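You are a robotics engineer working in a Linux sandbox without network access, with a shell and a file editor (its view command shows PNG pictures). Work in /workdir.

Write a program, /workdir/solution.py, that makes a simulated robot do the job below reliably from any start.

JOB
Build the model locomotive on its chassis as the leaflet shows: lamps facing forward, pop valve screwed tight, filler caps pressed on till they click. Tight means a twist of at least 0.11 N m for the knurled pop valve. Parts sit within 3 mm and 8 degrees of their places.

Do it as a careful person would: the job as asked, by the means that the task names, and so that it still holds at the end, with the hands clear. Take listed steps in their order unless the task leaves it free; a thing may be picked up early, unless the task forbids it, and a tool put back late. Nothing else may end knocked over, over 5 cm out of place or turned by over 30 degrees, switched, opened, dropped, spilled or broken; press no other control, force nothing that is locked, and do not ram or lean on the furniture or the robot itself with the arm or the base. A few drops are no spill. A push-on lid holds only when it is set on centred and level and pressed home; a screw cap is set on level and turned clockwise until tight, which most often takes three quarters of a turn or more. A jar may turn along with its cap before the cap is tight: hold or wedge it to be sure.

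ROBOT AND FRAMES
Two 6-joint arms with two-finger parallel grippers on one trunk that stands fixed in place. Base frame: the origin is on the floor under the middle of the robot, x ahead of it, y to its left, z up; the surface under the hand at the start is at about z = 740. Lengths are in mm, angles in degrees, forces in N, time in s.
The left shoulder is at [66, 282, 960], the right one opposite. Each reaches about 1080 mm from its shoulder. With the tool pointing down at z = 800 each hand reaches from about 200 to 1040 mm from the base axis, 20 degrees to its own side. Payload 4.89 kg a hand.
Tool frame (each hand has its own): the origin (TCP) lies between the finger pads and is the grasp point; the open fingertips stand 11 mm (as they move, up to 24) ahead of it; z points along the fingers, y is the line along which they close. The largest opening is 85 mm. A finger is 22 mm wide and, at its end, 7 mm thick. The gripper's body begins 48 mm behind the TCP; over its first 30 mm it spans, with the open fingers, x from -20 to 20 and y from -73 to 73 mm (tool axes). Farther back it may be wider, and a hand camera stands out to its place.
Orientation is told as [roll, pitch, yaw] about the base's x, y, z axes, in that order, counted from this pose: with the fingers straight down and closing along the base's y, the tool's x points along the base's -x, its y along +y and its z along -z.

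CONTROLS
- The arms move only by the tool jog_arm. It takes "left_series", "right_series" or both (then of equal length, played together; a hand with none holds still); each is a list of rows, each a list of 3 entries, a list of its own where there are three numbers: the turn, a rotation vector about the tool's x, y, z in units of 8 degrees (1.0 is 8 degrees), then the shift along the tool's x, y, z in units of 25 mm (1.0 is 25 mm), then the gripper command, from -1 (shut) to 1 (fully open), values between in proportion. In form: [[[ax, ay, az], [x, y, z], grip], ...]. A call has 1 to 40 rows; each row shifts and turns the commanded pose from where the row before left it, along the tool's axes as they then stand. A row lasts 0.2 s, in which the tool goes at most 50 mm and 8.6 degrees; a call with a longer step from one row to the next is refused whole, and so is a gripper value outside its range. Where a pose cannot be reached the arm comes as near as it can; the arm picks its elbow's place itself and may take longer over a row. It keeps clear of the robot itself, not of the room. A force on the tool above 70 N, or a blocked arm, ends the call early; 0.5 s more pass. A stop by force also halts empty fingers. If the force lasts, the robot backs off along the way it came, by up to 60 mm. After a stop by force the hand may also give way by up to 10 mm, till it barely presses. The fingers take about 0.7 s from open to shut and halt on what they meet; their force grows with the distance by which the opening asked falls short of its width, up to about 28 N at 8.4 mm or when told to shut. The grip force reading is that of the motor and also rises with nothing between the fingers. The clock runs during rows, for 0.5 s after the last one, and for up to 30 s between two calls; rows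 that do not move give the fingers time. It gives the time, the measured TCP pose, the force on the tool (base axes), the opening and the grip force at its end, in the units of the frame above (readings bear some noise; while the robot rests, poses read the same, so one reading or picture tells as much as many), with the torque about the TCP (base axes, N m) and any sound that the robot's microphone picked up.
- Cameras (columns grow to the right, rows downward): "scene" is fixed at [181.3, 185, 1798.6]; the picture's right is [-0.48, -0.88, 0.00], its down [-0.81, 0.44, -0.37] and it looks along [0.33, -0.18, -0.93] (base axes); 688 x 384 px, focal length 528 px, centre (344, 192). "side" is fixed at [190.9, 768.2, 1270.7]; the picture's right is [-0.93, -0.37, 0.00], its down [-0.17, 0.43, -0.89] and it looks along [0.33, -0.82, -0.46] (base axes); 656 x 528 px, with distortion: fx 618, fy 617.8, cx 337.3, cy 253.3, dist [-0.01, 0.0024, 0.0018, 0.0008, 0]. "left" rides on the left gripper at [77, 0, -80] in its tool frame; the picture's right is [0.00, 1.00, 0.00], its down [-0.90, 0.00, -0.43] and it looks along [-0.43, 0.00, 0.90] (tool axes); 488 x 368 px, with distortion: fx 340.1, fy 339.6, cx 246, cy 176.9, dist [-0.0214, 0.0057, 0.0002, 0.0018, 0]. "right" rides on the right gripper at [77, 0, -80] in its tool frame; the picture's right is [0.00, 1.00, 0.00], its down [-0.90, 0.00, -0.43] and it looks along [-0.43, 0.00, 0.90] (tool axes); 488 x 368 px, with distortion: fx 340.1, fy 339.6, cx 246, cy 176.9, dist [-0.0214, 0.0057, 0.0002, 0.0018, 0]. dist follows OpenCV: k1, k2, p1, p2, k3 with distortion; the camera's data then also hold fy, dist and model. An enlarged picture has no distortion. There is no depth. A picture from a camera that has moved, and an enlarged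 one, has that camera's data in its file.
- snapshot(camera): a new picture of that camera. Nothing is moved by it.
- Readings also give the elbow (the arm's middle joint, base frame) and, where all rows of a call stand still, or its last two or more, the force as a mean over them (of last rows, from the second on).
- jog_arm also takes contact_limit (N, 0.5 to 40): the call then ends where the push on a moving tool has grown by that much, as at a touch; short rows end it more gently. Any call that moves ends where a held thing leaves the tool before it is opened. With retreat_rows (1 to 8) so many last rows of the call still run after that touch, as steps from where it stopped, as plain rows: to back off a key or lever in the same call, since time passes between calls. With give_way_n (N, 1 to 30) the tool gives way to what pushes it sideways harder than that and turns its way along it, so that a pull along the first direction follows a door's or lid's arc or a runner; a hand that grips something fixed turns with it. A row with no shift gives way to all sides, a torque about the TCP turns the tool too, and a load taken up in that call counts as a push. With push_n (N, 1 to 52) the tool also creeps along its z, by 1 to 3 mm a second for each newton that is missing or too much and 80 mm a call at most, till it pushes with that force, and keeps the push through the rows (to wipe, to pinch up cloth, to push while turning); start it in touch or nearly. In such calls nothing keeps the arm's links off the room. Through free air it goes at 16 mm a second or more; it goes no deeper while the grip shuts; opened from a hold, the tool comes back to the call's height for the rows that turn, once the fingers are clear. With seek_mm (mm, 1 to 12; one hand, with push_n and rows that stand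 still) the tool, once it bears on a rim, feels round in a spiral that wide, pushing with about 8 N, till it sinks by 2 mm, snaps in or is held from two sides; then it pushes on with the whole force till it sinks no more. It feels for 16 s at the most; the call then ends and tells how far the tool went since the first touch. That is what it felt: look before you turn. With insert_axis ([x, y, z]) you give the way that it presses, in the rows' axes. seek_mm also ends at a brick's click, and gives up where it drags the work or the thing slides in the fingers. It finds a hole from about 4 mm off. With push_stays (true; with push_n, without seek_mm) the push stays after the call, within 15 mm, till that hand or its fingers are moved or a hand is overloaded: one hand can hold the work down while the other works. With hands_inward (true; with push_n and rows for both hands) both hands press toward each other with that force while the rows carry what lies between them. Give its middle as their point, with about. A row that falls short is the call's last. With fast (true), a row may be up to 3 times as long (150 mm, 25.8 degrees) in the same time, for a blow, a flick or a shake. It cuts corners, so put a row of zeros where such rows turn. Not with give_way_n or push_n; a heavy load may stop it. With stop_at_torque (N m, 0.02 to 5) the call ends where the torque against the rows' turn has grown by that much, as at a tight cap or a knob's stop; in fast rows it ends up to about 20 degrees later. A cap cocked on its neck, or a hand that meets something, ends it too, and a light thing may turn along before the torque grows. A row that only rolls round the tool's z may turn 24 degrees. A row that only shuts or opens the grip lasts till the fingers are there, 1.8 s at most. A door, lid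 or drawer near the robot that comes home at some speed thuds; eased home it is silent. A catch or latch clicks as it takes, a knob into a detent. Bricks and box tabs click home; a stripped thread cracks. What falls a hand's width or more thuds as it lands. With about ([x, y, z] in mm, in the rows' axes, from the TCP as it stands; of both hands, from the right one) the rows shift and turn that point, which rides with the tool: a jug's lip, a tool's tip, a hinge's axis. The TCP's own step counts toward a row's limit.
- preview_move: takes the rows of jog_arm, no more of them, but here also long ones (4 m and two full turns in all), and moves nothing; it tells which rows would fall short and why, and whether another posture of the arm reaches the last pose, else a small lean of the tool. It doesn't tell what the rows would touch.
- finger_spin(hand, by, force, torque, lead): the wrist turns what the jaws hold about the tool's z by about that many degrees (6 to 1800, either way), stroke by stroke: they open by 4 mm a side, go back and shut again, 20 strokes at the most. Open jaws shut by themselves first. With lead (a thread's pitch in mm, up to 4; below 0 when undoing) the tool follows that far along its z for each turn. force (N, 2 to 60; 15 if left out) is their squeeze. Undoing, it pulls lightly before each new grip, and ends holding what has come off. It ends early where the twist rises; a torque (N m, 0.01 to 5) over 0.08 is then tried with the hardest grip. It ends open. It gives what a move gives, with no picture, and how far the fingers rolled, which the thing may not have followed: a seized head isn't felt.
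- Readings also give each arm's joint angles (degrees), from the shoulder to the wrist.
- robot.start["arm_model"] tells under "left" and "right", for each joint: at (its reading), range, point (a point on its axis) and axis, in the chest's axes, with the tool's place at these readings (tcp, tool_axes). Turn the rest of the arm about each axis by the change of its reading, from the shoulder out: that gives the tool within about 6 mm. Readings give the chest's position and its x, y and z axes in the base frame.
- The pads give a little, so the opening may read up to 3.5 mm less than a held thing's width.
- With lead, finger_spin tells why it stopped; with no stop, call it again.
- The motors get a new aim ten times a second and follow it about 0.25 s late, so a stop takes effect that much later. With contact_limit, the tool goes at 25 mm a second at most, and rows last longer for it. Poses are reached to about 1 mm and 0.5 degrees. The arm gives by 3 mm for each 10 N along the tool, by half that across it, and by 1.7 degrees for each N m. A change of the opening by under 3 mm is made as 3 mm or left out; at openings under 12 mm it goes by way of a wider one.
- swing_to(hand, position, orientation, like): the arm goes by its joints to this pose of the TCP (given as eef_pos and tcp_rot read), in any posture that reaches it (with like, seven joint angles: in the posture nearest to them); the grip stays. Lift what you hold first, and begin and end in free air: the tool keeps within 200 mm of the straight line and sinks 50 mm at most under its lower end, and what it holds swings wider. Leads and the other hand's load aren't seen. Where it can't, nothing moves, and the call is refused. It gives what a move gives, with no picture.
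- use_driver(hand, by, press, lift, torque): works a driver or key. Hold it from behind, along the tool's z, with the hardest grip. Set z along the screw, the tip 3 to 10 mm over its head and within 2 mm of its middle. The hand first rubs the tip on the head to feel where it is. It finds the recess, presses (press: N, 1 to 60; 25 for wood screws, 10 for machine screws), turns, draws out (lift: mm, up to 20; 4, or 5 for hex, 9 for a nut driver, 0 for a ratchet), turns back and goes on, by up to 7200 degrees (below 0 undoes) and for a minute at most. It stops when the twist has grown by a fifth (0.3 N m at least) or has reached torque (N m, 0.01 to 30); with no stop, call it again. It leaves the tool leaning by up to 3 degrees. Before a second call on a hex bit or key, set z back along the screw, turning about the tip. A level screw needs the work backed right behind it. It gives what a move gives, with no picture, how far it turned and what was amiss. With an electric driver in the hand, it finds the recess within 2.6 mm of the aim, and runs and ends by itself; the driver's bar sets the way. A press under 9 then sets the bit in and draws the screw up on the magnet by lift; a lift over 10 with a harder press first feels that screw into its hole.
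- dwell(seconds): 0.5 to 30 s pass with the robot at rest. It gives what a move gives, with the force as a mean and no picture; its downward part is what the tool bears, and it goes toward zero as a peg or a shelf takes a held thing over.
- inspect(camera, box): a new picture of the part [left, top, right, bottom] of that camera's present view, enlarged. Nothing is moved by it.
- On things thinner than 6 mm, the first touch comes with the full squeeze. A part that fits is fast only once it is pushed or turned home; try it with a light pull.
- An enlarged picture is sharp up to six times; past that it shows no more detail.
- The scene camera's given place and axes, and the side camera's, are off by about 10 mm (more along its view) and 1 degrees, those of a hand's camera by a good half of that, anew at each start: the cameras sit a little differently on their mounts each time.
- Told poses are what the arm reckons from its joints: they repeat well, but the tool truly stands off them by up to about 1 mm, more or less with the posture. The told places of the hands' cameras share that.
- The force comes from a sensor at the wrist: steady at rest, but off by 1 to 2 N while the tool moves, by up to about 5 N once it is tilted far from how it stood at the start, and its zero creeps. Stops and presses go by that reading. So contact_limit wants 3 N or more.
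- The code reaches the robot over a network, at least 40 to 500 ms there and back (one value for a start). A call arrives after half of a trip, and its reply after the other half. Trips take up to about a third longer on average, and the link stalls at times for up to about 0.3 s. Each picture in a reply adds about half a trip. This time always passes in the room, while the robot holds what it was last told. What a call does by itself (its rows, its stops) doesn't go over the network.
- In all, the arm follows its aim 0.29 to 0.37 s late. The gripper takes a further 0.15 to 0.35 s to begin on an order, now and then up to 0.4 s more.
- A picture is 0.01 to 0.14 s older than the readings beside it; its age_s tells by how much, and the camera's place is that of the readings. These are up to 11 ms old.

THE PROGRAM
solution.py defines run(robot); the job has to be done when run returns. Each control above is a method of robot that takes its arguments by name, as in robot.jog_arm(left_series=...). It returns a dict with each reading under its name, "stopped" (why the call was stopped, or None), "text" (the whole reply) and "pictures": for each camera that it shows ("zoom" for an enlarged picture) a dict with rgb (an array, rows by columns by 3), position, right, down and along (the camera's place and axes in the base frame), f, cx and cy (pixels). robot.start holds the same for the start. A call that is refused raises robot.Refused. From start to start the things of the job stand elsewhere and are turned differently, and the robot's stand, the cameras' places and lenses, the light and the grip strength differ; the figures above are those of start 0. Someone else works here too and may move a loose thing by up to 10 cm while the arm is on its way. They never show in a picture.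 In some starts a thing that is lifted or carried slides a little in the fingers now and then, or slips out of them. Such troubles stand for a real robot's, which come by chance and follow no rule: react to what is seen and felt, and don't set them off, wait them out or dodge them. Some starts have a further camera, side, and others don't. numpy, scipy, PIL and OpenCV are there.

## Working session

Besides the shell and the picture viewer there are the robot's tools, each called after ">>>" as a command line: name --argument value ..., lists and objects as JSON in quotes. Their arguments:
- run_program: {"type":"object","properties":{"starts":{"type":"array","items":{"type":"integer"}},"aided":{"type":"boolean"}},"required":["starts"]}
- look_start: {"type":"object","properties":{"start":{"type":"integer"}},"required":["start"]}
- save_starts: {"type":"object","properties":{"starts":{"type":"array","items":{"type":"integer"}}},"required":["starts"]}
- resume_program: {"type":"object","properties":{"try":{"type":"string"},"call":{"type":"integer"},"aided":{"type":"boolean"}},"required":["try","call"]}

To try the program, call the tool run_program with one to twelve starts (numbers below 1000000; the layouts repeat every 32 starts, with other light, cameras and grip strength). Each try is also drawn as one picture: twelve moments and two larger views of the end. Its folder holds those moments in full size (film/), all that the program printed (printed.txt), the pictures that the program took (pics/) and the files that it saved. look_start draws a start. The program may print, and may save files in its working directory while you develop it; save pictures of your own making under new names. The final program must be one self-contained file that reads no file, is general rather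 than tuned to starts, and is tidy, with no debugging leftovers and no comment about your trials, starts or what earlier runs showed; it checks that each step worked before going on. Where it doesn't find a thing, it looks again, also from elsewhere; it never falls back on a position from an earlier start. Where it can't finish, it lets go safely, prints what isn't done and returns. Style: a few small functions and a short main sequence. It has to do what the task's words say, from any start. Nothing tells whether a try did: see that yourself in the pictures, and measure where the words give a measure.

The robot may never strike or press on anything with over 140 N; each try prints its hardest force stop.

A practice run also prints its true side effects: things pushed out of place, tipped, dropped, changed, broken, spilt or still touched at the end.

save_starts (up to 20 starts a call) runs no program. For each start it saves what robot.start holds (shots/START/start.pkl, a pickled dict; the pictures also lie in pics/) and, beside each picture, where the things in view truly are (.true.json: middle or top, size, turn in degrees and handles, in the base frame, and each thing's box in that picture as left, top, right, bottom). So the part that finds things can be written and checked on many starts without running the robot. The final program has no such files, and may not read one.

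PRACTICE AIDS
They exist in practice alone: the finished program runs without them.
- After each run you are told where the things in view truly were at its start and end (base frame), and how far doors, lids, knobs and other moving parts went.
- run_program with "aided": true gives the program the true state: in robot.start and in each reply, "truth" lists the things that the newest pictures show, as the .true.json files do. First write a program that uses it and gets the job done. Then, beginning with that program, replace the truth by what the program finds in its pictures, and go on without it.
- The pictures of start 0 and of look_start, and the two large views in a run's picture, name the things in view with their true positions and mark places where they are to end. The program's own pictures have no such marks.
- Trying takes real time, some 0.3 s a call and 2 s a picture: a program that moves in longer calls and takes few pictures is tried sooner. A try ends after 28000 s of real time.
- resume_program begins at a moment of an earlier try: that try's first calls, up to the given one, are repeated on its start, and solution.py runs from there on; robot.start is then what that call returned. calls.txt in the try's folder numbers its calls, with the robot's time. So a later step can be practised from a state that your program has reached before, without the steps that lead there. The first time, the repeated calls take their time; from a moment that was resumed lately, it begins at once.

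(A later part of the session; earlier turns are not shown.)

```bash
cd /workdir && ls && wc -l src/*.py && ls runs | tail -20
```

```text
L
__pycache__
build.py
core.py
dev.py
devhooks.py
e1.py
e2.py
ed.py
exp1.py
exp2.py
exp3.py
lab.py
m2.py
m3.py
m4.py
m5.py
m_ch.py
mock.py
mont.py
o1.txt
o2.txt
pics
runs
scene.py
shots
sim.py
solution.py
src
src_ctx3
src_ctx4
src_ctx7
start0
t1.py
t10.py
t11.py
t12.py
t13.py
t14.py
t15.py
t16.py
t17.py
t18.py
t19.py
t2.py
t20.py
t21.py
t22.py
t23.py
t24.py
t25.py
t26.py
t27.py
t28.py
t29.py
t3.py
t30.py
t31.py
t32.py
t4.py
t5.py
t6.py
t7.py
t8.py
t9.py
tri.py
truth.py
v
vf.py
vw.py
x_pull.py
    10 src/00_head.py
   215 src/10_geometry.py
   112 src/20_things.py
    93 src/25_kit.py
   115 src/30_vision.py
   202 src/35_colours.py
    89 src/40_kinematics.py
   111 src/50_hand.py
   200 src/60_moving.py
   126 src/70_looking.py
   193 src/72_finding.py
   259 src/80_gripping.py
   158 src/85_handling.py
   253 src/90_building.py
  2136 total
014_start3
015_start0
016_start0
016_start1
017_start1
017_start13
017_start3
017_start4
018_start1
018_start13
018_start3
018_start4
019_start2
019_start5
019_start6
019_start7
019_start8
019_start9
020_start6
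021_start6
```

```bash
cd /workdir && cat src/00_head.py src/10_geometry.py src/20_things.py src/25_kit.py
```

```text
from dataclasses import dataclass, replace
from functools import lru_cache
from itertools import islice

import cv2
import numpy as np
from numpy.linalg import inv as inverse
from scipy.optimize import least_squares
from scipy.spatial import ConvexHull, cKDTree
from scipy.spatial.transform import Rotation
# ---------------------------------------------------------------- poses

X, Y, Z = np.eye(3)
DOWN = np.diag([-1.0, 1.0, -1.0])       # tool axes with the fingers straight down


def unit(v):
    v = np.asarray(v, float)
    return v / np.maximum(np.linalg.norm(v, axis=-1, keepdims=True), 1e-12)


def turn(axis, degrees):
    return cv2.Rodrigues(unit(axis) * np.radians(degrees))[0]


def turn_vector(rotation):
    """Rotation vector in degrees."""
    return Rotation.from_matrix(rotation[:3, :3]).as_rotvec(degrees=True)


def pose(position=(0, 0, 0), rotation=np.eye(3)):
    T = np.eye(4)
    T[:3, :3], T[:3, 3] = rotation, position
    return T


def poses(positions, rotations):
    T = np.tile(np.eye(4), (len(rotations), 1, 1))
    T[:, :3, :3], T[:, :3, 3] = rotations, positions
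    return T


def apply(T, points):
    return np.asarray(points, float) @ T[:3, :3].T + T[:3, 3]


def shifted(T, offset):
    return pose(T[:3, 3] + offset, T[:3, :3])


def advanced(T, way):
    """T moved along its own z."""
    return shifted(T, way * T[:3, 2])


def nudged(T, step, pivot):
    """T shifted by step[:3] (mm) and turned by step[3:] (degrees) about a point."""
    R = cv2.Rodrigues(np.radians(step[3:6]))[0]
    return pose(pivot + step[:3] - R @ pivot, R) @ T


def angle_between(a, b):
    return np.degrees(np.arccos(np.clip(np.sum(unit(a) * unit(b), -1), -1, 1)))


def aligning(a, b):
    """The least rotation that takes direction a to direction b."""
    axis = np.cross(a, b)
    if np.linalg.norm(axis) < 1e-9:
        axis = np.cross(a, X if abs(unit(a)[0]) < 0.9 else Y)
    return turn(axis, angle_between(a, b))


def spaced(low, high, step, least=1):
    """Middles of equal intervals of about the given length."""
    count = max(least, int(abs(high - low) / step + 0.37))
    return low + (np.arange(count) + 0.5) * (high - low) / count


def grid(*values):
    return np.stack(np.meshgrid(*values, indexing="ij"), -1).reshape(-1, len(values))


# ---------------------------------------------------------------- shapes

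@dataclass
class Piece:
    """A convex solid, or a mere marking if it has no planes."""
    edges: np.ndarray                   # point, tangent
    planes: np.ndarray = None           # normal, offset
    skin: np.ndarray = None             # point, normal
    colour: int = 0
    cone: np.ndarray = None             # both ends of the axis, both radii


def line(a, b, step=2.0):
    a, b = np.array(a, float), np.array(b, float)
    points = a + np.outer(spaced(0, 1, step / np.linalg.norm(b - a), 2), b - a)
    return np.hstack([points, np.tile(unit(b - a), (len(points), 1))])


def spokes(axis, count):
    angles = (np.arange(count) + 0.5) * 2 * np.pi / count
    u = np.roll(axis, 1)
    return np.outer(np.cos(angles), u) + np.outer(np.sin(angles), np.cross(axis, u))


def ring(centre, axis, radius):
    out = spokes(axis, max(10, int(radius * 3.1)))
    return [Piece(np.hstack([centre + radius * out, np.cross(axis, out)]))]


def box(colour, *spans):
    low, high = np.array(spans, float).T
    edges, skin = [], [np.c_[grid(*spans), unit(grid(*[(-1, 1)] * 3))]]
    step = max(2.5, (high - low).max() / 60)
    for k in range(3):
        for a in grid(*[spans[i] if i != k else [low[k]] for i in range(3)]):
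            edges.append(line(a, a + (high - low) * np.eye(3)[k]))
        for side, sign in ((low, -1), (high, 1)):
            face = grid(*[spaced(*spans[i], step) if i != k else [side[k]] for i in range(3)])
            skin.append(np.hstack([face, np.tile(sign * np.eye(3)[k], (len(face), 1))]))
    planes = np.vstack([np.c_[np.eye(3), high], np.c_[-np.eye(3), -low]])
    return [Piece(np.vstack(edges), planes, np.vstack(skin), colour)]


def turned(colour, origin, axis, *profile, smooth=False):
    """A solid of revolution; the profile lists (way along the axis, radius)."""
    pieces = []
    for (s0, r0), (s1, r1) in zip(profile, profile[1:]):
        if s0 == s1:
            continue
        a, b = origin + s0 * axis, origin + s1 * axis
        slope = (r0 - r1) / (s1 - s0)
        out = spokes(axis, 16)
        normals = unit(out + slope * axis)
        planes = np.vstack([np.c_[normals, np.sum(normals * (a + 0.98 * r0 * out), 1)],
                            np.r_[axis, axis @ b], np.r_[-axis, -axis @ a]])
        skin = []
        for t in spaced(0, 1, 2.5 / np.hypot(s1 - s0, r1 - r0)):
            r = r0 + t * (r1 - r0)
            out = spokes(axis, max(6, int(r * 2.51)))
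            skin.append(np.c_[a + t * (b - a) + r * out, unit(out + slope * axis)])
        for end, radius, sign in ((a, r0, -1), (b, r1, 1)):
            for r in spaced(0, radius, 2.5):
                out = spokes(axis, max(3, int(r * 2.51)))
                skin.append(np.c_[end + r * out, np.tile(sign * axis, (len(out), 1))])
        rims = [ring(a, axis, r0)[0].edges, ring(b, axis, r1)[0].edges]
        edges = np.zeros((0, 6)) if smooth else np.vstack(rims)
        pieces.append(Piece(edges, planes, np.vstack(skin), colour, np.r_[a, b, r0, r1]))
    return pieces


class Shape:
    """A rigid thing put together from pieces, in its own frame."""

    def __init__(self, pieces):
        solids = [p for p in pieces if p.planes is not None]
        self.planes = np.vstack([p.planes for p in solids])
        self.first_plane = np.cumsum([0] + [len(p.planes) for p in solids])[:-1]
        self.colours = np.array([p.colour for p in solids])
        self.cones = [p.cone for p in solids if p.cone is not None]
        edges = np.vstack([p.edges for p in pieces])
        edges = edges[np.sort(np.unique(edges.round(5), axis=0, return_index=True)[1])]
        self.edges = edges[self.distance(edges[:, :3]) > -0.1]
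        skin = np.vstack([np.c_[p.skin, np.full(len(p.skin), p.colour)] for p in solids])
        self.skin = skin[self.distance(skin[:, :3] + 0.3 * skin[:, 3:6]) > 0]
        self.cloud = np.vstack([self.skin[:, :3], self.edges[:, :3]])
        self.centre, self.half = (self.cloud.min(0) + self.cloud.max(0)) / 2, np.ptp(self.cloud, axis=0) / 2
        self.radius = np.linalg.norm(self.cloud - self.centre, axis=1).max()
        self.hull = self.cloud[ConvexHull(self.cloud).vertices]

    def distance(self, points):
        """Distance from the surface, never too large; negative inside."""
        return np.min([(planes[:, :3] @ points.T - planes[:, 3:]).max(0)
                       for planes in np.split(self.planes, self.first_plane[1:])], axis=0)

    def depths(self, eye, rays):
        """How far each ray runs from the eye before it enters each of the solids."""
        rate = rays @ self.planes[:, :3].T
        rate[np.abs(rate) < 1e-9] = 1e-9
        reach = (self.planes[:, 3] - 0.03 - self.planes[:, :3] @ eye) / rate
        enter = np.maximum.reduceat(np.where(rate < 0, reach, 0), self.first_plane, axis=1)
        leave = np.minimum.reduceat(np.where(rate > 0, reach, 1e9), self.first_plane, axis=1)
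        return np.where(enter < leave, enter, np.inf)

    def outline(self, eye):
        """Points and tangents of all edges, the rounded contours among them, as seen from the eye."""
        found = [self.edges]
        for cone in self.cones:
            a, b, (r0, r1) = cone[:3], cone[3:6], cone[6:]
            length = np.linalg.norm(b - a)
            axis = (b - a) / length
            along = (eye - a) @ axis
            across = eye - a - along * axis
            cos = (r0 + (r1 - r0) * along / length) / max(np.linalg.norm(across), 1e-6)
            if abs(cos) < 1:
                u = unit(across)
                for sign in (-1, 1):
                    out = cos * u + sign * np.sqrt(1 - cos ** 2) * np.cross(axis, u)
                    found.append(line(a + r0 * out, b + r1 * out, 1.5))
        return np.vstack(found)


@dataclass(eq=False)
class Thing:
    shape: Shape
    pose: np.ndarray

    @property
    def centre(self):
        return apply(self.pose, self.shape.centre)

    def distance(self, points):
        return self.shape.distance(apply(inverse(self.pose), points))

    def hits(self, eye, rays):
        """The depth at which each ray meets the thing, and the colour there."""
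        depths, colours = np.full(len(rays), np.inf), np.zeros(len(rays), int)
        offset = self.centre - eye
        near = offset @ offset - np.maximum(rays @ offset, 0) ** 2 < self.shape.radius ** 2
        if near.any():
            each = self.shape.depths(apply(inverse(self.pose), eye), rays[near] @ self.pose[:3, :3])
            depths[near], colours[near] = each.min(1), self.shape.colours[each.argmin(1)]
        return depths, colours
# ---------------------------------------------------------------- the kit
# The locomotive's frame: origin on the deck between the side tanks, x forward, z up.

GREEN, RED, BRASS, COPPER, WHITE, BLACK, SLATE, STEEL, WOOD, MAT, MOTLEY = range(11)
O = np.zeros(3)
MAT_TOP, TABLE_TOP = -72.0, -81.0
MAT_SPANS = (-358, 358), (-191, 98)
TABLE_SPANS = (-548, 548), (-229, 314)


def at(x=0.0, y=0.0, z=0.0):
    return np.array([x, y, z], float)


def stub(colour, origin, foot, top, radius):
    return turned(colour, origin, Z, (foot, radius), (top - 1, radius), (top, radius - 1))


def chassis_pieces():
    pegs = [(91, 0), (71, 0), (42, 0), (-32, 0), (-83, 0)]
    pegs += [(x, side * y) for side in (-1, 1) for x, y in ((32, 39), (-32, 39), (-60, 36), (-111, 26))]
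    pieces = box(BLACK, (-123.9, 102.1), (-52.9, 52.9), (-3.5, 0)) + box(RED, (102.1, 121.9), (-52.9, 52.9), (-25.7, 0))
    for x, y in pegs:
        pieces += turned(STEEL, at(x, y), Z, (0, 2.4), (7, 2.4), (8, 1.9), smooth=True) + ring(at(x, y, 8), Z, 1.9)
    for side in (-1, 1):
        pieces += box(STEEL, (108.3, 113.7), (side * 41 - 2.7, side * 41 + 2.7), (0, 8.8))
        pieces += ring(at(122, side * 32, -13.6), X, 4.1)
    return pieces


def tank_pieces():
    return box(GREEN, (-47.8, 47.8), (-11.8, 11.8), (0, 29.8)) + stub(BRASS, O, 29.8, 36, 4.5)


def boiler_pieces():
    ends = [-54.8, -51.5, -48.5, -6.5, -3.5, 48.5, 51.5, 54.8]
    pieces = box(BLACK, (-47.8, 47.8), (-12.4, 12.4), (0, 11.5))
    for k, (a, b) in enumerate(zip(ends, ends[1:])):
        pieces += turned(BRASS if k % 2 else GREEN, at(z=34), X, (a, 23.9), (b, 23.9))
    return (pieces + turned(GREEN, at(22), Z, (50, 13.8), (58.8, 13.8)) + stub(COPPER, at(22), 58.8, 72, 6.9)
            + turned(BRASS, at(-27), Z, (52, 8.8), (58.9, 8.8)) + stub(BRASS, at(-27), 58.9, 68, 4))


def smokebox_pieces():
    return (turned(BLACK, at(z=34), X, (-19.8, 27), (-2, 27), (19.8, 27)) + ring(at(20, 0, 34), X, 10)
            + box(BLACK, (-17.9, 17.9), (-14.8, 14.8), (0, 8.8))
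            + turned(BLACK, O, Z, (54, 11.7), (61.7, 11.7)) + stub(COPPER, O, 61.7, 74, 5.4))


def chimney_pieces():
    return (turned(BLACK, O, Z, (0, 12), (4.5, 9.1), (36, 8.5)) + turned(BLACK, O, Z, (45, 5.9), (46.1, 5.9))
            + turned(COPPER, O, Z, (36, 8.5), (41, 11.5), (46, 9.5)))


def dome_pieces():
    crown = [(17 + 14 * np.sin(a), 14 * np.cos(a)) for a in np.radians([0, 15, 30, 45, 60, 75, 88])]
    return turned(BRASS, O, Z, (0, 14), (14, 14)) + turned(BRASS, O, Z, (14, 14), *crown, smooth=True)


def valve_pieces():
    return (turned(BRASS, O, Z, (0, 9.9), (10.7, 9.9)) + ring(O, Z, 4.2) + ring(at(z=27.8), Z, 7.1)
            + turned(BRASS, O, Z, (10.7, 6.1), (14.6, 4.3), (22.2, 4.5), (27.8, 7.1), smooth=True))


def door_pieces():
    return (turned(BRASS, O, Z, (-20, 8.5), (-19, 9.5), (0, 9.5)) + turned(SLATE, O, Z, (0, 23.9), (4.1, 23.9))
            + turned(SLATE, O, Z, (4.1, 23.9), (7.2, 15), (8.6, 6.5), smooth=True)
            + turned(STEEL, O, Z, (8.6, 6.5), (18.7, 6.5)))


def gas_pieces():
    return turned(RED, O, Z, (0, 11), (9, 11), (36, 11), (39, 9)) + turned(BRASS, O, Z, (39, 3.5), (45, 3.5))


def cab_pieces(depth, height, middle):
    pieces = (box(GREEN, (-depth, depth), (-48.9, 48.9), (0, height))
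              + box(GREEN, (middle - 1.4, middle + 1.4), (-48.9, 48.9), (height, 84))
              + box(GREEN, (middle - 3.8, middle + 3.8), (-48.9, 48.9), (84, 89.8)) + stub(STEEL, at(middle), 89.8, 97, 2.5))
    for face, y, radius in grid([-1.5, 1.5], [-30.3, 30.3], [9.2, 11.1]):
        pieces += ring(at(middle + face, y, 66), X, radius)
    return pieces


def roof_pieces():
    pieces = box(SLATE, (-33.8, 33.8), (-52.2, 52.2), (0, 3.6)) + box(SLATE, (-10.8, 10.8), (-14.8, 14.8), (3.6, 15.9))
    for side in (-1, 1):
        pieces += ring(at(22 * side, 0, 3.7), Z, 3.7)
    return pieces


def buffer_pieces():
    return (turned(STEEL, O, Z, (-17.1, 3), (-16.1, 3.9), (0, 3.9)) + turned(RED, O, Z, (0, 6.9), (14, 6.9))
            + turned(STEEL, O, Z, (14, 10.9), (16.6, 10.9)))


def lamp_pieces():
    return (box(WHITE, (-7.9, 7.9), (-7.9, 7.9), (0, 19.9)) + turned(WHITE, O, Z, (19.9, 3.8), (24, 3.8))
            + turned(BRASS, at(z=11), X, (7.9, 5.9), (9.4, 5.9), (10.1, 5.1)))


def cap_pieces():
    return turned(BRASS, O, Z, (0, 8), (6, 8), (10.5, 8), (13, 5.1)) + ring(O, Z, 4.8)


def surroundings():
    """What stands fixed round the chassis, in the locomotive's frame."""
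    blocks = [(WOOD, (205.5, 227.5), (-66.5, -34.5), (MAT_TOP, -28)), (WOOD, (173, 193), (-177.5, -97.5), (MAT_TOP, -40)),
              (WOOD, (281.5, 333.5), (-141, -134), (MAT_TOP, -64)), (WOOD, (281.5, 333.5), (-87, -80), (MAT_TOP, -64)),
              (MOTLEY, (-141, 141), (-57, 57), (MAT_TOP, -58)), (MOTLEY, (-124, 102), (-52, 52), (-58, -3.5)),
              (MOTLEY, (-141, -124), (-53, 53), (-25, -0.5)), (MAT, *MAT_SPANS, (TABLE_TOP, MAT_TOP)),
              (WOOD, *TABLE_SPANS, (-120, TABLE_TOP)), (MOTLEY, (-1200, 1200), (316, 400), (-120, 900))]
    return [Thing(Shape(box(*block)), pose()) for block in blocks]
class Kind(Shape):
    """A kind of part. It goes on along its own -z by `depth`, and looks the same `turns` times round that axis.

    The last `proud` millimetres take pressing or screwing. A badge is the round mark that tells the part's front:
    points within it, points beside it, and weights that bring the difference of their tones to about 1."""

    def __init__(self, name, pieces, turns, depth, pinches, proud=0.0, badge=None):
        super().__init__(pieces)
        self.name, self.depth, self.pinches, self.proud, self.badge = name, depth, pinches, proud, badge
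        self.twins = np.array([pose(O, turn(Z, 360 * k / turns)) for k in range(turns)])
        points = grid(*[spaced(middle - half, middle + half, half / 14) for middle, half in zip(self.centre, self.half)])
        inside = self.distance(points) < 0
        self.balance, self.weight = points[inside].mean(0), inside.mean() * np.prod(2 * self.half) * 2.5e-5
        self.rests = self.resting_poses()

    def resting_poses(self):
        """The ways that the part can lie on level ground, with its centre over the origin."""
        def heights(ups):
            return ((self.balance - self.hull) @ ups.T).max(0)

        ups, found = -ConvexHull(self.hull).equations[:, :3], []
        if len(self.twins) == ROUND:
            ups = np.c_[np.hypot(ups[:, 0], ups[:, 1]), 0 * ups[:, 1], ups[:, 2]]
        for up in ups[np.argsort(heights(ups))]:
            if all(angle_between(self.twins[:, :3, :3] @ up, rest[2, :3]).min() > 25 for rest in found):
                R = aligning(up, Z)
                if heights(unit(Z + 0.2 * spokes(Z, 12)) @ R).min() > heights(up) - 0.06:
                    found.append(pose(-(R @ self.centre) * [1, 1, 0] - (self.hull @ up).min() * Z, R))
        return np.array(found)


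def pinch(axis, *spans, frame=pose()):
    """A way to grip: the axis that the fingers close along and the spans of the faces that they meet, in some frame."""
    return axis, spans, frame


def across(radius, low, high):
    return pinch(Y, (0, 0), (-radius, radius), (low, high))


def endwise(radius, low, high):
    return pinch(Z, (-radius, radius), (-radius, radius), (low, high))


ROUND = 24
CHASSIS = Shape(chassis_pieces())
TANK = Kind("side tank", tank_pieces(), 2, 8,
            [pinch(Y, (-36, 36), (-11.8, 11.8), (0, 29.8)), pinch(Z, (8, 47), (-11.8, 11.8), (0, 29.8)),
             pinch(X, (-4.5, 4.5), (0, 0), (30, 35))])
CAP = Kind("filler cap", cap_pieces(), ROUND, 6, [across(8, 0, 10.5), endwise(4, 0, 13)], proud=2.0)
BOILER = Kind("boiler", boiler_pieces(), 1, 8,
              [pinch(X, (-31, 28.9), (0, 0), (59, 67)), pinch(Z, (-16, 6), (0, 0), (0, 57.9)),
               *[pinch(Y, (-50, 50), (-23.9, 23.9), (0, 0), frame=pose(34 * Z, turn(X, roll)))
                 for roll in range(-60, 61, 20)]])
SMOKEBOX = Kind("smokebox", smokebox_pieces(), 1, 8,
                [pinch(Y, (-19.8, 19.8), (-27, 27), (34, 34)), pinch(X, (-19.8, 19.8), (-18, 18), (16, 54))],
                badge=(at(19.8, 0, 34) + 6 * spokes(X, 12), at(19.8, 0, 34) + 15 * spokes(X, 12), at(-1, -1, -1)))
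CHIMNEY = Kind("chimney", chimney_pieces(), ROUND, 12, [across(8.8, 5, 36), across(11.5, 40, 42), endwise(7, 0, 46)])
DOME = Kind("dome", dome_pieces(), ROUND, 13, [across(14, 0, 17), endwise(2, 0, 31)])
VALVE = Kind("pop valve", valve_pieces(), ROUND, 9, [across(9.9, 0, 10.7), across(7.1, 26.3, 27.8), endwise(5, 0, 27.8)],
             proud=4.5)
DOOR = Kind("smokebox door", door_pieces(), ROUND, 20,
            [across(6.5, 8.6, 18.7), across(23.9, 0, 4.1), across(9.5, -19, 0), endwise(4.5, -20, 18.7)])
GAS = Kind("gas tank", gas_pieces(), ROUND, 8, [across(11, 0, 36), endwise(2.5, 0, 45)])
BUNKER = Kind("coal bunker", cab_pieces(10.7, 35, 7.2), 1, 8,
              [pinch(X, (3.4, 11), (-45, 45), (84, 89.8)), pinch(X, (-10.7, 10.7), (-48, 48), (0, 35)),
               pinch(Z, (-10.7, 5.8), (-36, 36), (0, 35)), pinch(Y, (7.2, 7.2), (-2.5, 2.5), (90, 96))])
FRONT = Kind("cab front", cab_pieces(7.8, 9, 0), 2, 8,
             [pinch(X, (-3.8, 3.8), (-45, 45), (84, 89.8)), pinch(X, (-1.4, 1.4), (-48, 48), (12, 52)),
              pinch(Z, (1.4, 7.8), (-36, 36), (0, 9)), across(2.5, 90, 96)])
ROOF = Kind("cab roof", roof_pieces(), 2, 7,
            [pinch(X, (-10.8, 10.8), (-14.8, 14.8), (3.6, 16)), pinch(Y, (-10.8, 10.8), (-14.8, 14.8), (3.6, 16)),
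             pinch(X, (-33.8, 33.8), (-50, 50), (0, 3.6))])
BUFFER = Kind("buffer", buffer_pieces(), ROUND, 17, [across(6.9, 0, 14), across(10.9, 14, 16.6), endwise(2, -17.1, 16.6)])
LAMP = Kind("lamp", lamp_pieces(), 1, 9,
            [pinch(Y, (-7.9, 7.9), (-7.9, 7.9), (0, 19.9)), pinch(X, (-7.9, 10), (-4.5, 4.5), (6, 16)), endwise(3, 0, 24),
             *[pinch(Y, (0, 0), (-3.8, 3.8), (19.9, 24), frame=pose(O, turn(Z, yaw))) for yaw in range(0, 180, 15)]],
            badge=(at(10.1, 0, 11) + 2.5 * spokes(X, 12), grid([7.9], (-6, 6), (2, 3, 4, 17, 18)), at(5, 0, -5)))


@dataclass(eq=False)
class Step:
    """A part and its place in the locomotive's frame."""
    kind: Kind
    place: np.ndarray


def leaflet_steps():
    places = [(TANK, 0, 39, 0.6), (TANK, 0, -39, 0.6), (CAP, 0, 39, 30.6), (CAP, 0, -39, 30.6), (BOILER, 5, 0, 0.6),
              (SMOKEBOX, 81, 0, 0.6), (CHIMNEY, 81, 0, 62.4), (DOME, 27, 0, 59.7), (VALVE, -22, 0, 59.7),
              (DOOR, 101, 0, 34.3), (GAS, -83, 0, 0.6), (BUNKER, -111, 0, 0.6), (FRONT, -60, 0, 0.6), (ROOF, -82, 0, 90.6),
              (BUFFER, 122, 32, -13.8), (BUFFER, 122, -32, -13.8), (LAMP, 111, 41, 0.6), (LAMP, 111, -41, 0.6)]
    return [Step(kind, pose(position, turn(Y, 90 * (kind in (DOOR, BUFFER))))) for kind, *position in places]
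```

```bash
cd /workdir && cat src/40_kinematics.py src/50_hand.py src/60_moving.py
```

```text
# ---------------------------------------------------------------- the robot's body
# The left arm is the mirror image of the right one.

SHOULDER = at(60, -420, 960)
UPPER_ARM, FOREARM, SIDESTEP, WRIST, HAND = 425.0, 392.0, 134.0, 100.0, 242.0
JOINT_RANGE = np.array([[-120, 120], [-45, 108], [14, 156], [-40, 250], [22, 158], [-168, 168]])
MIRROR = {"right": np.ones(3), "left": np.array([1.0, -1.0, 1.0])}
CAMERA_MOUNT = pose(at(76.87, 0, -80.07), turn(Y, -25.455) @ turn(Z, 90))
OPEN = 85.0
EXTRA_ROOM = np.array([0, 0, 1, 1] * 2 + [1.2, 1.2] + [3] * 4)       # wanted round each of the hand's boxes


def joints_for(side, tools):
    """Joint angles for a stack of tool poses, and by how many degrees they keep within their ranges."""
    x, z, position = (tools[..., :3, k] * MIRROR[side] for k in (0, 2, 3))
    wrist = position - HAND * z - SHOULDER
    span = np.maximum(np.hypot(wrist[..., 0], wrist[..., 1]), SIDESTEP)
    swing = np.arctan2(wrist[..., 1], wrist[..., 0]) - np.arcsin(SIDESTEP / span)
    ahead = np.stack([np.cos(swing), np.sin(swing), 0 * swing], -1)
    across = np.cross(Z, ahead)
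    link = unit(np.cross(z, across))
    out, up = np.sum((wrist - WRIST * link) * ahead, -1), (wrist - WRIST * link)[..., 2]
    elbow = np.arccos(np.clip((out ** 2 + up ** 2 - UPPER_ARM ** 2 - FOREARM ** 2) / (2 * UPPER_ARM * FOREARM), -1, 1))
    lift = np.arctan2(out, up) - np.arctan2(FOREARM * np.sin(elbow), UPPER_ARM + FOREARM * np.cos(elbow))
    pitch = np.arctan2(link[..., 2], np.sum(link * ahead, -1))
    bend = np.arccos(np.clip(np.sum(z * across, -1), -1, 1))
    roll = np.arctan2(-np.sum(x * np.cross(z, link), -1), -np.sum(x * link, -1))
    joints = np.degrees(np.stack([swing, lift, elbow, lift + elbow + pitch, bend, roll], -1))
    return joints, np.minimum(joints - JOINT_RANGE[:, 0], JOINT_RANGE[:, 1] - joints).min(-1)


def arm_at(side, joints):
    """The tool's pose at these joint angles, and balls (centre, radius) that fill the arm from its foot on."""
    swing, lift, elbow, wrist, bend, roll = np.radians(joints)
    ahead = at(np.cos(swing), np.sin(swing))
    across = np.cross(Z, ahead)
    upper, fore, link = (np.sin(a) * ahead + np.cos(a) * Z
                         for a in (lift, lift + elbow, lift + elbow - wrist + np.pi / 2))
    z = np.sin(bend) * np.cross(across, link) + np.cos(bend) * across
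    x = -np.cos(roll) * link - np.sin(roll) * np.cross(z, link)
    end = SHOULDER + UPPER_ARM * upper + FOREARM * fore
    cuff = end + SIDESTEP * across + WRIST * link
    balls = [(SHOULDER + way * Z, 65) for way in (-120, -60, 0, 30)]
    balls += [(SHOULDER + 138 * across + way * upper, 62) for way in np.linspace(0, UPPER_ARM, 8)]
    balls += [(end + 7 * across - way * fore, 50) for way in np.linspace(FOREARM, 0, 9)]
    balls += [(end - 15 * across, 48), (end + 70 * across, 45), (cuff - (WRIST + 15) * link, 48), (cuff - 55 * link, 45)]
    balls += [(cuff + way * z, 45) for way in (-20, 20, 60, 100)]
    x, z, position = (v * MIRROR[side] for v in (x, z, cuff + HAND * z))
    return (pose(position, np.c_[x, np.cross(z, x), z]),
            np.array([np.r_[centre * MIRROR[side], radius] for centre, radius in balls]))


def tip_reach(opening):
    """How far the fingertips stand ahead of the tool's origin."""
    return np.sqrt(57.15 ** 2 - (opening / 2 - 5.7) ** 2) - 33.0


def finger_boxes(opening):
    """Pads, their backs and the knuckles as spans along the tool's axes."""
    inner, tip = opening / 2, tip_reach(opening)
    one = [((-11, 11), (inner, inner + 7.5), (tip - 37.5, tip)),
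           ((-8, 8), (inner + 7.5, inner + 14.5), (tip - 37.5, tip - 6.5)),
           ((-15, 15), (inner + 2, inner + 20), (tip - 43, tip - 37.5)),
           ((-19.5, 19.5), (inner, inner + 36), (tip - 60, tip - 43))]
    return one + [(x, (-y[1], -y[0]), z) for x, y, z in one]


def hand_boxes(opening):
    elbows = max(69, opening / 2 + 36)
    return finger_boxes(opening) + [
        ((-19.5, 19.5), (-opening / 2 - 48, opening / 2 + 48) if opening < 42 else (-elbows, elbows), (-56, -50)),
        ((-20, 20), (-elbows, elbows), (-98, -56)), ((-38, 38), (-38, 38), (-160, -98)),
        ((-54, -29), (-19, 19), (-122, -84)), ((64, 90), (-16, 16), (-117, -84)), ((38, 100), (-16, 16), (-125, -100))]


@lru_cache(maxsize=None)
def finger_shape(opening):
    return Shape([piece for spans in finger_boxes(opening) for piece in box(MOTLEY, *spans)])


@lru_cache(maxsize=None)
def hand_balls(opening):
    """Points on the hand's surface, each with the extra room that it wants round it."""
    found = []
    for spans, extra in zip(hand_boxes(opening), EXTRA_ROOM):
        points = grid(*[np.linspace(a, b, int((b - a) / (8 if extra else 3)) + 2) for a, b in spans])
        outer = np.any(np.isclose(points[:, :, None], np.array(spans)), axis=(1, 2))
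        found.append(np.c_[points[outer], np.full(outer.sum(), extra)])
    return np.vstack(found)
class Setback(Exception):
    """Something did not go as planned."""


class Hand:
    """One arm with its gripper and camera."""

    def __init__(self, robot, side):
        self.robot, self.side = robot, side
        self.lens = robot.start["pictures"][side]
        self.lens_error, self.zoom_error, self.bias = pose(), 1.0, O      # found by calibrate()
        self.cast = None                                        # the mat's shade in this camera
        self.skews = []                                         # told places of the camera less those of the tool
        self.load = None                                        # the held part and its pose in the tool's frame
        self.width = 0.0                                        # the opening at which it was gripped
        self.tried = []                                         # tool poses of the grips that came to nothing
        self.clicked = False
        self.note(robot.start)
        self.asked = min(self.opening, OPEN)

    def note(self, reply):
        rotation = Rotation.from_euler("xyz", reply[f"{self.side}_tcp_rot"], degrees=True).as_matrix() @ DOWN
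        self.reading = pose(reply[f"{self.side}_eef_pos"], rotation)
        self.pose = shifted(self.reading, self.bias + np.mean(self.skews or [O], axis=0))
        self.opening, self.force = reply[f"{self.side}_opening"], np.array(reply[f"{self.side}_contact_force"])
        self.clicked |= "snap" in str(reply.get("heard"))
        if self.load:
            self.load[0].pose = self.pose @ self.load[1]
        return reply

    @property
    def holds(self):
        return self.load is not None and self.opening > self.width - 5

    def holding_at(self, place):
        """The tool's pose that brings the held part to this place."""
        return place @ inverse(self.load[1])

    @property
    def mount(self):
        return CAMERA_MOUNT @ self.lens_error

    @property
    def joints(self):
        return joints_for(self.side, self.pose)[0]

    def rows(self, tools):
        steps = [inverse(a) @ b for a, b in zip([self.pose, *tools], tools)]
        grip = float(np.clip(2 * self.asked / OPEN - 1, -1, 1))
        return [[(turn_vector(step) / 8).tolist(), (step[:3, 3] / 25).tolist(), grip] for step in steps]

    def reaches(self, tools):
        return "fall short" not in self.robot.preview_move(**{f"{self.side}_series": self.rows(tools)})["text"]

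    def play(self, tools, **options):
        """Leads the tool through the poses, one row each; returns the last reply."""
        rows = self.rows(tools)
        for first in range(0, len(rows), 40):
            reply = self.note(self.robot.jog_arm(**{f"{self.side}_series": rows[first:first + 40]}, **options))
            if self.load and not self.holds:
                raise Setback(f"the {self.load[0].shape.name} has left the fingers")
            if reply["stopped"]:
                break
        return reply

    def slide(self, target, step=10.0, **options):
        """Goes straight to a pose nearby; tells whether nothing stopped it."""
        return not self.play(between(self.pose, target, step), **options)["stopped"]

    def set_fingers(self, opening):
        self.asked = opening
        self.play([self.pose])

    def push(self, direction, force, rows=5, **options):
        """Presses along a direction given in the base frame."""
        axis = (self.pose[:3, :3].T @ direction).tolist()
        return self.play([self.pose] * rows, push_n=force, insert_axis=axis, **options)

    def view(self, points=None):
        """A picture from the hand's camera, enlarged round the points."""
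        size = np.array(self.lens["rgb"].shape[1::-1])
        if points is None:
            return self.view_of(0 * size, size)
        pixels = View(self.lens, self.pose @ self.mount).project(points)
        half = size / 2 * np.clip(((np.ptp(pixels, axis=0) + 24) / size).max(), 1 / 5, 1)
        middle = np.clip((pixels.min(0) + pixels.max(0)) / 2, half, size - half)
        return self.view_of(middle - half, middle + half)

    def quarters(self):
        half = np.array(self.lens["rgb"].shape[1::-1]) / 2
        return [self.view_of(corner, corner + half) for corner in half * grid((0, 1), (0, 1))]

    def view_of(self, low, high):
        picture = self.robot.inspect(camera=self.side, box=np.r_[low, high].round().astype(int).tolist())["pictures"]["zoom"]
        told = told_pose(picture)
        self.skews.append(told[:3, 3] - apply(self.reading, CAMERA_MOUNT[:3, 3]))
        self.pose = shifted(told, self.bias) @ inverse(CAMERA_MOUNT)
        picture = {**picture, "f": picture["f"] * self.zoom_error}
        return View(picture, self.pose @ self.mount, [Thing(finger_shape(round(self.opening)), self.pose)])


def told_pose(picture):
    u, _, vt = np.linalg.svd(np.c_[picture["right"], picture["down"], picture["along"]])
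    return pose(picture["position"], u @ vt)


def between(start, end, step, degrees=6.0):
    """Evenly spaced poses that lead from one pose to another."""
    shift, rotation = end[:3, 3] - start[:3, 3], turn_vector(end @ inverse(start))
    count = int(max(np.linalg.norm(shift) / step, np.linalg.norm(rotation) / degrees)) + 1
    return [nudged(start, np.r_[shift, rotation] * k / count, start[:3, 3]) for k in range(1, count + 1)]
# ---------------------------------------------------------------- moving among things

SURROUNDINGS = surroundings()
LEAFLET, LEAFLET_RANGE = (Shape(box(MOTLEY, (-half, half), (-1, 180), (0, 319))) for half in (216, 340))
LEAFLET_FOOT = pose(at(0, 121, TABLE_TOP + 2), turn(X, -32.6))
TRUNK = Thing(Shape(box(MOTLEY, (-200, 190), (-560, 560), (0, 800))), pose())


class Bench:
    """All that is known of the workplace."""

    def __init__(self, robot):
        self.robot = robot
        self.hands = [Hand(robot, side) for side in ("right", "left")]
        self.steps = leaflet_steps()
        self.frame = self.chassis = None            # where the chassis stood at first, and the chassis now
        self.fixed, self.leaflet = [TRUNK], None
        self.loose, self.lost, self.built = [], [], {}
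        self.duds = []                              # supposed parts that a close look did not bear out
        self.moves = 0                              # how often parts were rearranged for the step in hand
        self.begun = None                           # the last step to whose place a part was brought
        self.jostled = False                        # whether the chassis may have been pushed since it was seen
        self.rng = np.random.default_rng(0)

    def settle(self, frame):
        self.frame, self.chassis, self.leaflet = frame, Thing(CHASSIS, frame), Thing(LEAFLET_RANGE, frame @ LEAFLET_FOOT)
        self.fixed = [self.chassis, TRUNK, self.leaflet, *[Thing(thing.shape, frame) for thing in SURROUNDINGS]]

    def move_chassis(self, T):
        motion = T @ inverse(self.chassis.pose)
        for thing in (self.chassis, *self.built.values()):
            thing.pose = motion @ thing.pose

    def seat(self, step):
        return self.chassis.pose @ step.place

    def missing(self, kind):
        """How many parts of this kind are neither built in nor known to lie somewhere."""
        known = sum(part.shape is kind for part in (*self.loose, *self.built.values()))
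        return max(sum(step.kind is kind for step in self.steps) - known, 0)

    def lose(self, part):
        self.loose.remove(part)
        self.lost.append(part)

    def things(self, *without):
        return [thing for thing in (*self.loose, *self.built.values(), *self.fixed) if thing not in without]

    def floor(self, points):
        """The height of the mat or the table under the points."""
        local = apply(inverse(self.frame), points)
        (left, right), (near, far) = MAT_SPANS
        on_mat = (left < local[..., 0]) & (local[..., 0] < right) & (near < local[..., 1]) & (local[..., 1] < far)
        return self.frame[2, 3] + np.where(on_mat, MAT_TOP, TABLE_TOP)


def gaps(T, balls, things, plenty=12.0):
    """How far each of the balls (centre, radius), given in the frame T, is from the nearest of the things."""
    middle, half = (balls[:, :3].max(0) + balls[:, :3].min(0)) / 2, np.ptp(balls[:, :3], axis=0) / 2 + balls[:, 3].max()
    back, least = inverse(T), np.full(len(balls), plenty)
    for thing in things:
        shape, relative = thing.shape, back @ thing.pose
        offset, spread = apply(relative, shape.centre) - middle, np.abs(relative[:3, :3])
        if max(np.max(np.abs(offset) - half - spread @ shape.half),
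               np.max(np.abs(offset @ relative[:3, :3]) - shape.half - half @ spread)) < plenty:
            local = (balls[:, :3] - relative[:3, 3]) @ relative[:3, :3]
            outside = np.abs(local - shape.centre) - shape.half
            near = np.maximum(np.maximum(outside[:, 0], outside[:, 1]), outside[:, 2]) - balls[:, 3] < least
            least[near] = np.minimum(least[near], shape.distance(local[near]) - balls[near, 3])
    return least


def room(T, balls, things, plenty=12.0):
    return gaps(T, balls, things, plenty).min()


@lru_cache(maxsize=None)
def balls_of(shape):
    cloud = np.vstack([shape.hull[::2], shape.cloud[::len(shape.cloud) // 500 + 1]])
    return np.c_[cloud, np.zeros(len(cloud))]


def rest_pose(side):
    return pose(at(150, -850, 1100) * MIRROR[side], DOWN)


@lru_cache(maxsize=None)
def resting_neighbour(side):
    other, = set(MIRROR) - {side}
    return arm_at(other, joints_for(other, rest_pose(other))[0])[1]


def apart(balls, others):
    return (np.linalg.norm(balls[:, None, :3] - others[:, :3], axis=2) - balls[:, 3:] - others[:, 3]).min()


def hand_room(side, tool, opening, things, plenty=12.0, neighbour=None):
    """The room round the hand and its arm at this pose; below zero if the arm cannot take it."""
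    joints, margin = joints_for(side, tool)
    balls = hand_balls(round(opening))
    least = room(tool, balls, things, plenty) if margin > -1 else -20.0
    if least < 0:
        return least
    arm, other = arm_at(side, joints)[1], resting_neighbour(side) if neighbour is None else neighbour
    hand = np.c_[apply(tool, balls[::25, :3]), balls[::25, 3]]
    return min(room(pose(), arm[12:] + [0, 0, 0, 8], things, least), apart(hand, arm[:12]) - 30,
               apart(np.vstack([arm, hand]), other) - 40)


def leg(side, start, end, step):
    """Poses along a straight line, turned as the joints would turn the tool by themselves."""
    first, last = (joints_for(side, T)[0] for T in (start, end))
    count = int(max(np.linalg.norm(end[:3, 3] - start[:3, 3]) / step, np.abs(last - first).max() * 4 / step)) + 1
    tools = [start]
    for share in np.arange(1, count + 1) / count:
        turned_to = arm_at(side, first + share * (last - first))[0][:3, :3] if share < 1 else end[:3, :3]
        tools += between(tools[-1], pose(start[:3, 3] + share * (end[:3, 3] - start[:3, 3]), turned_to), step * 1.2, 8.0)
    return tools[1:]


def routes(hand, target, rng):
    """Corner poses of ways to the target, the plainest first."""
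    yield [target]
    start = hand.pose
    inside, outside = (pose(spot * MIRROR[hand.side], DOWN) for spot in (at(500, -150, 1080), at(470, -560, 1100)))
    for vias in ([], [outside], [inside]):
        for rise in (0, 15, 35, 60, 100, 150, 220):
            top = max(start[2, 3], target[2, 3]) + rise
            yield [shifted(start, (top - start[2, 3]) * Z), *vias, shifted(target, (top - target[2, 3]) * Z), target]
        for way in (40, 90, 150):
            yield [advanced(start, -way), *vias, advanced(target, -way), target]
            yield [shifted(advanced(start, -way), way * Z), *vias, shifted(advanced(target, -way), way * Z), target]
    for _ in range(30):
        hub = inside[:3, 3] + rng.uniform(-1, 1, 3) * [150, 400, 120]
        backed = [shifted(advanced(T, -rng.uniform(0, 60)), rng.uniform(0, 40) * Z) for T in (start, target)]
        drawn = [shifted(T, rng.uniform(0, 0.7) * (hub - T[:3, 3]) + rng.uniform(0, 80) * Z) for T in backed]
        yield [backed[0], *drawn, backed[1], target]


def spare_room(bench, hand, tool):
    """The room round the hand and what it holds."""
    things = bench.things(hand.load and hand.load[0])
    other, = [arm_at(h.side, h.joints)[1] for h in bench.hands if h is not hand]
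    least = hand_room(hand.side, tool, max(hand.asked, hand.opening), things, neighbour=other)
    return min(least, room(tool @ hand.load[1], balls_of(hand.load[0].shape), things)) if hand.load else least


def way_out(bench, hand, tool, direction, least):
    """The nearest pose along the direction at which the hand is in free air, or else the roomiest."""
    tools = [shifted(tool, way * direction) for way in np.arange(least, 120, 6)]
    return max(tools, key=lambda T: min(round(spare_room(bench, hand, T)), 9))


def find_route(bench, hand, target):
    """Legs of a way to the target that keeps clear of everything, or None."""
    ends = [(hand.pose, spare_room(bench, hand, hand.pose)), (target, max(spare_room(bench, hand, target), 2.0))]

    def clear(tool):
        wanted = [gap - 1 + 0.05 * np.linalg.norm((tool - T)[:3, 3]) for T, gap in ends]
        return spare_room(bench, hand, tool) >= min(enough, *wanted)

    for enough, corners in ((enough, corners) for enough in (10.0, 5.0, 2.0) for corners in routes(hand, target, bench.rng)):
        pairs = [(a, b) for a, b in zip([hand.pose, *corners], corners) if b is target or not np.allclose(a, b)]
        tools = np.array([hand.pose] + [tool for a, b in pairs for tool in leg(hand.side, a, b, 12.0)])
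        joints, margins = joints_for(hand.side, tools)
        smooth = np.abs(np.diff(joints, axis=0)).max(initial=0) < 20 and margins.min() >= min(0, margins[0] - 0.5)
        if (smooth and all(clear(tools[k]) for k in sorted(range(1, len(tools)), key=lambda k: k * 0.618 % 1))
                and hand.reaches(tools[::-(len(tools) // 40 + 1)][::-1])):
            return pairs
    return None


def follow(hand, route):
    tools = []
    for start, end in route:
        tools += leg(hand.side, start, end, 22.0 if hand.load else 36.0) + [end]
    stopped = hand.play(tools[:-1])["stopped"]
    if stopped or np.linalg.norm((hand.pose - tools[-1])[:3, 3]) > 12:
        raise Setback(stopped or "the arm fell short")


def travel(bench, hand, target):
    """Takes the hand to the target through free air."""
    route = find_route(bench, hand, target)
    if not route:
        raise Setback("no free way for the hand")
    follow(hand, route)


def is_parked(hand):
    return np.linalg.norm((hand.pose - rest_pose(hand.side))[:3, 3]) < 30


def park(bench, hand):
    if not is_parked(hand):
        travel(bench, hand, rest_pose(hand.side))


def make_way_for(bench, hand):
    park(bench, *[other for other in bench.hands if other is not hand])
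```

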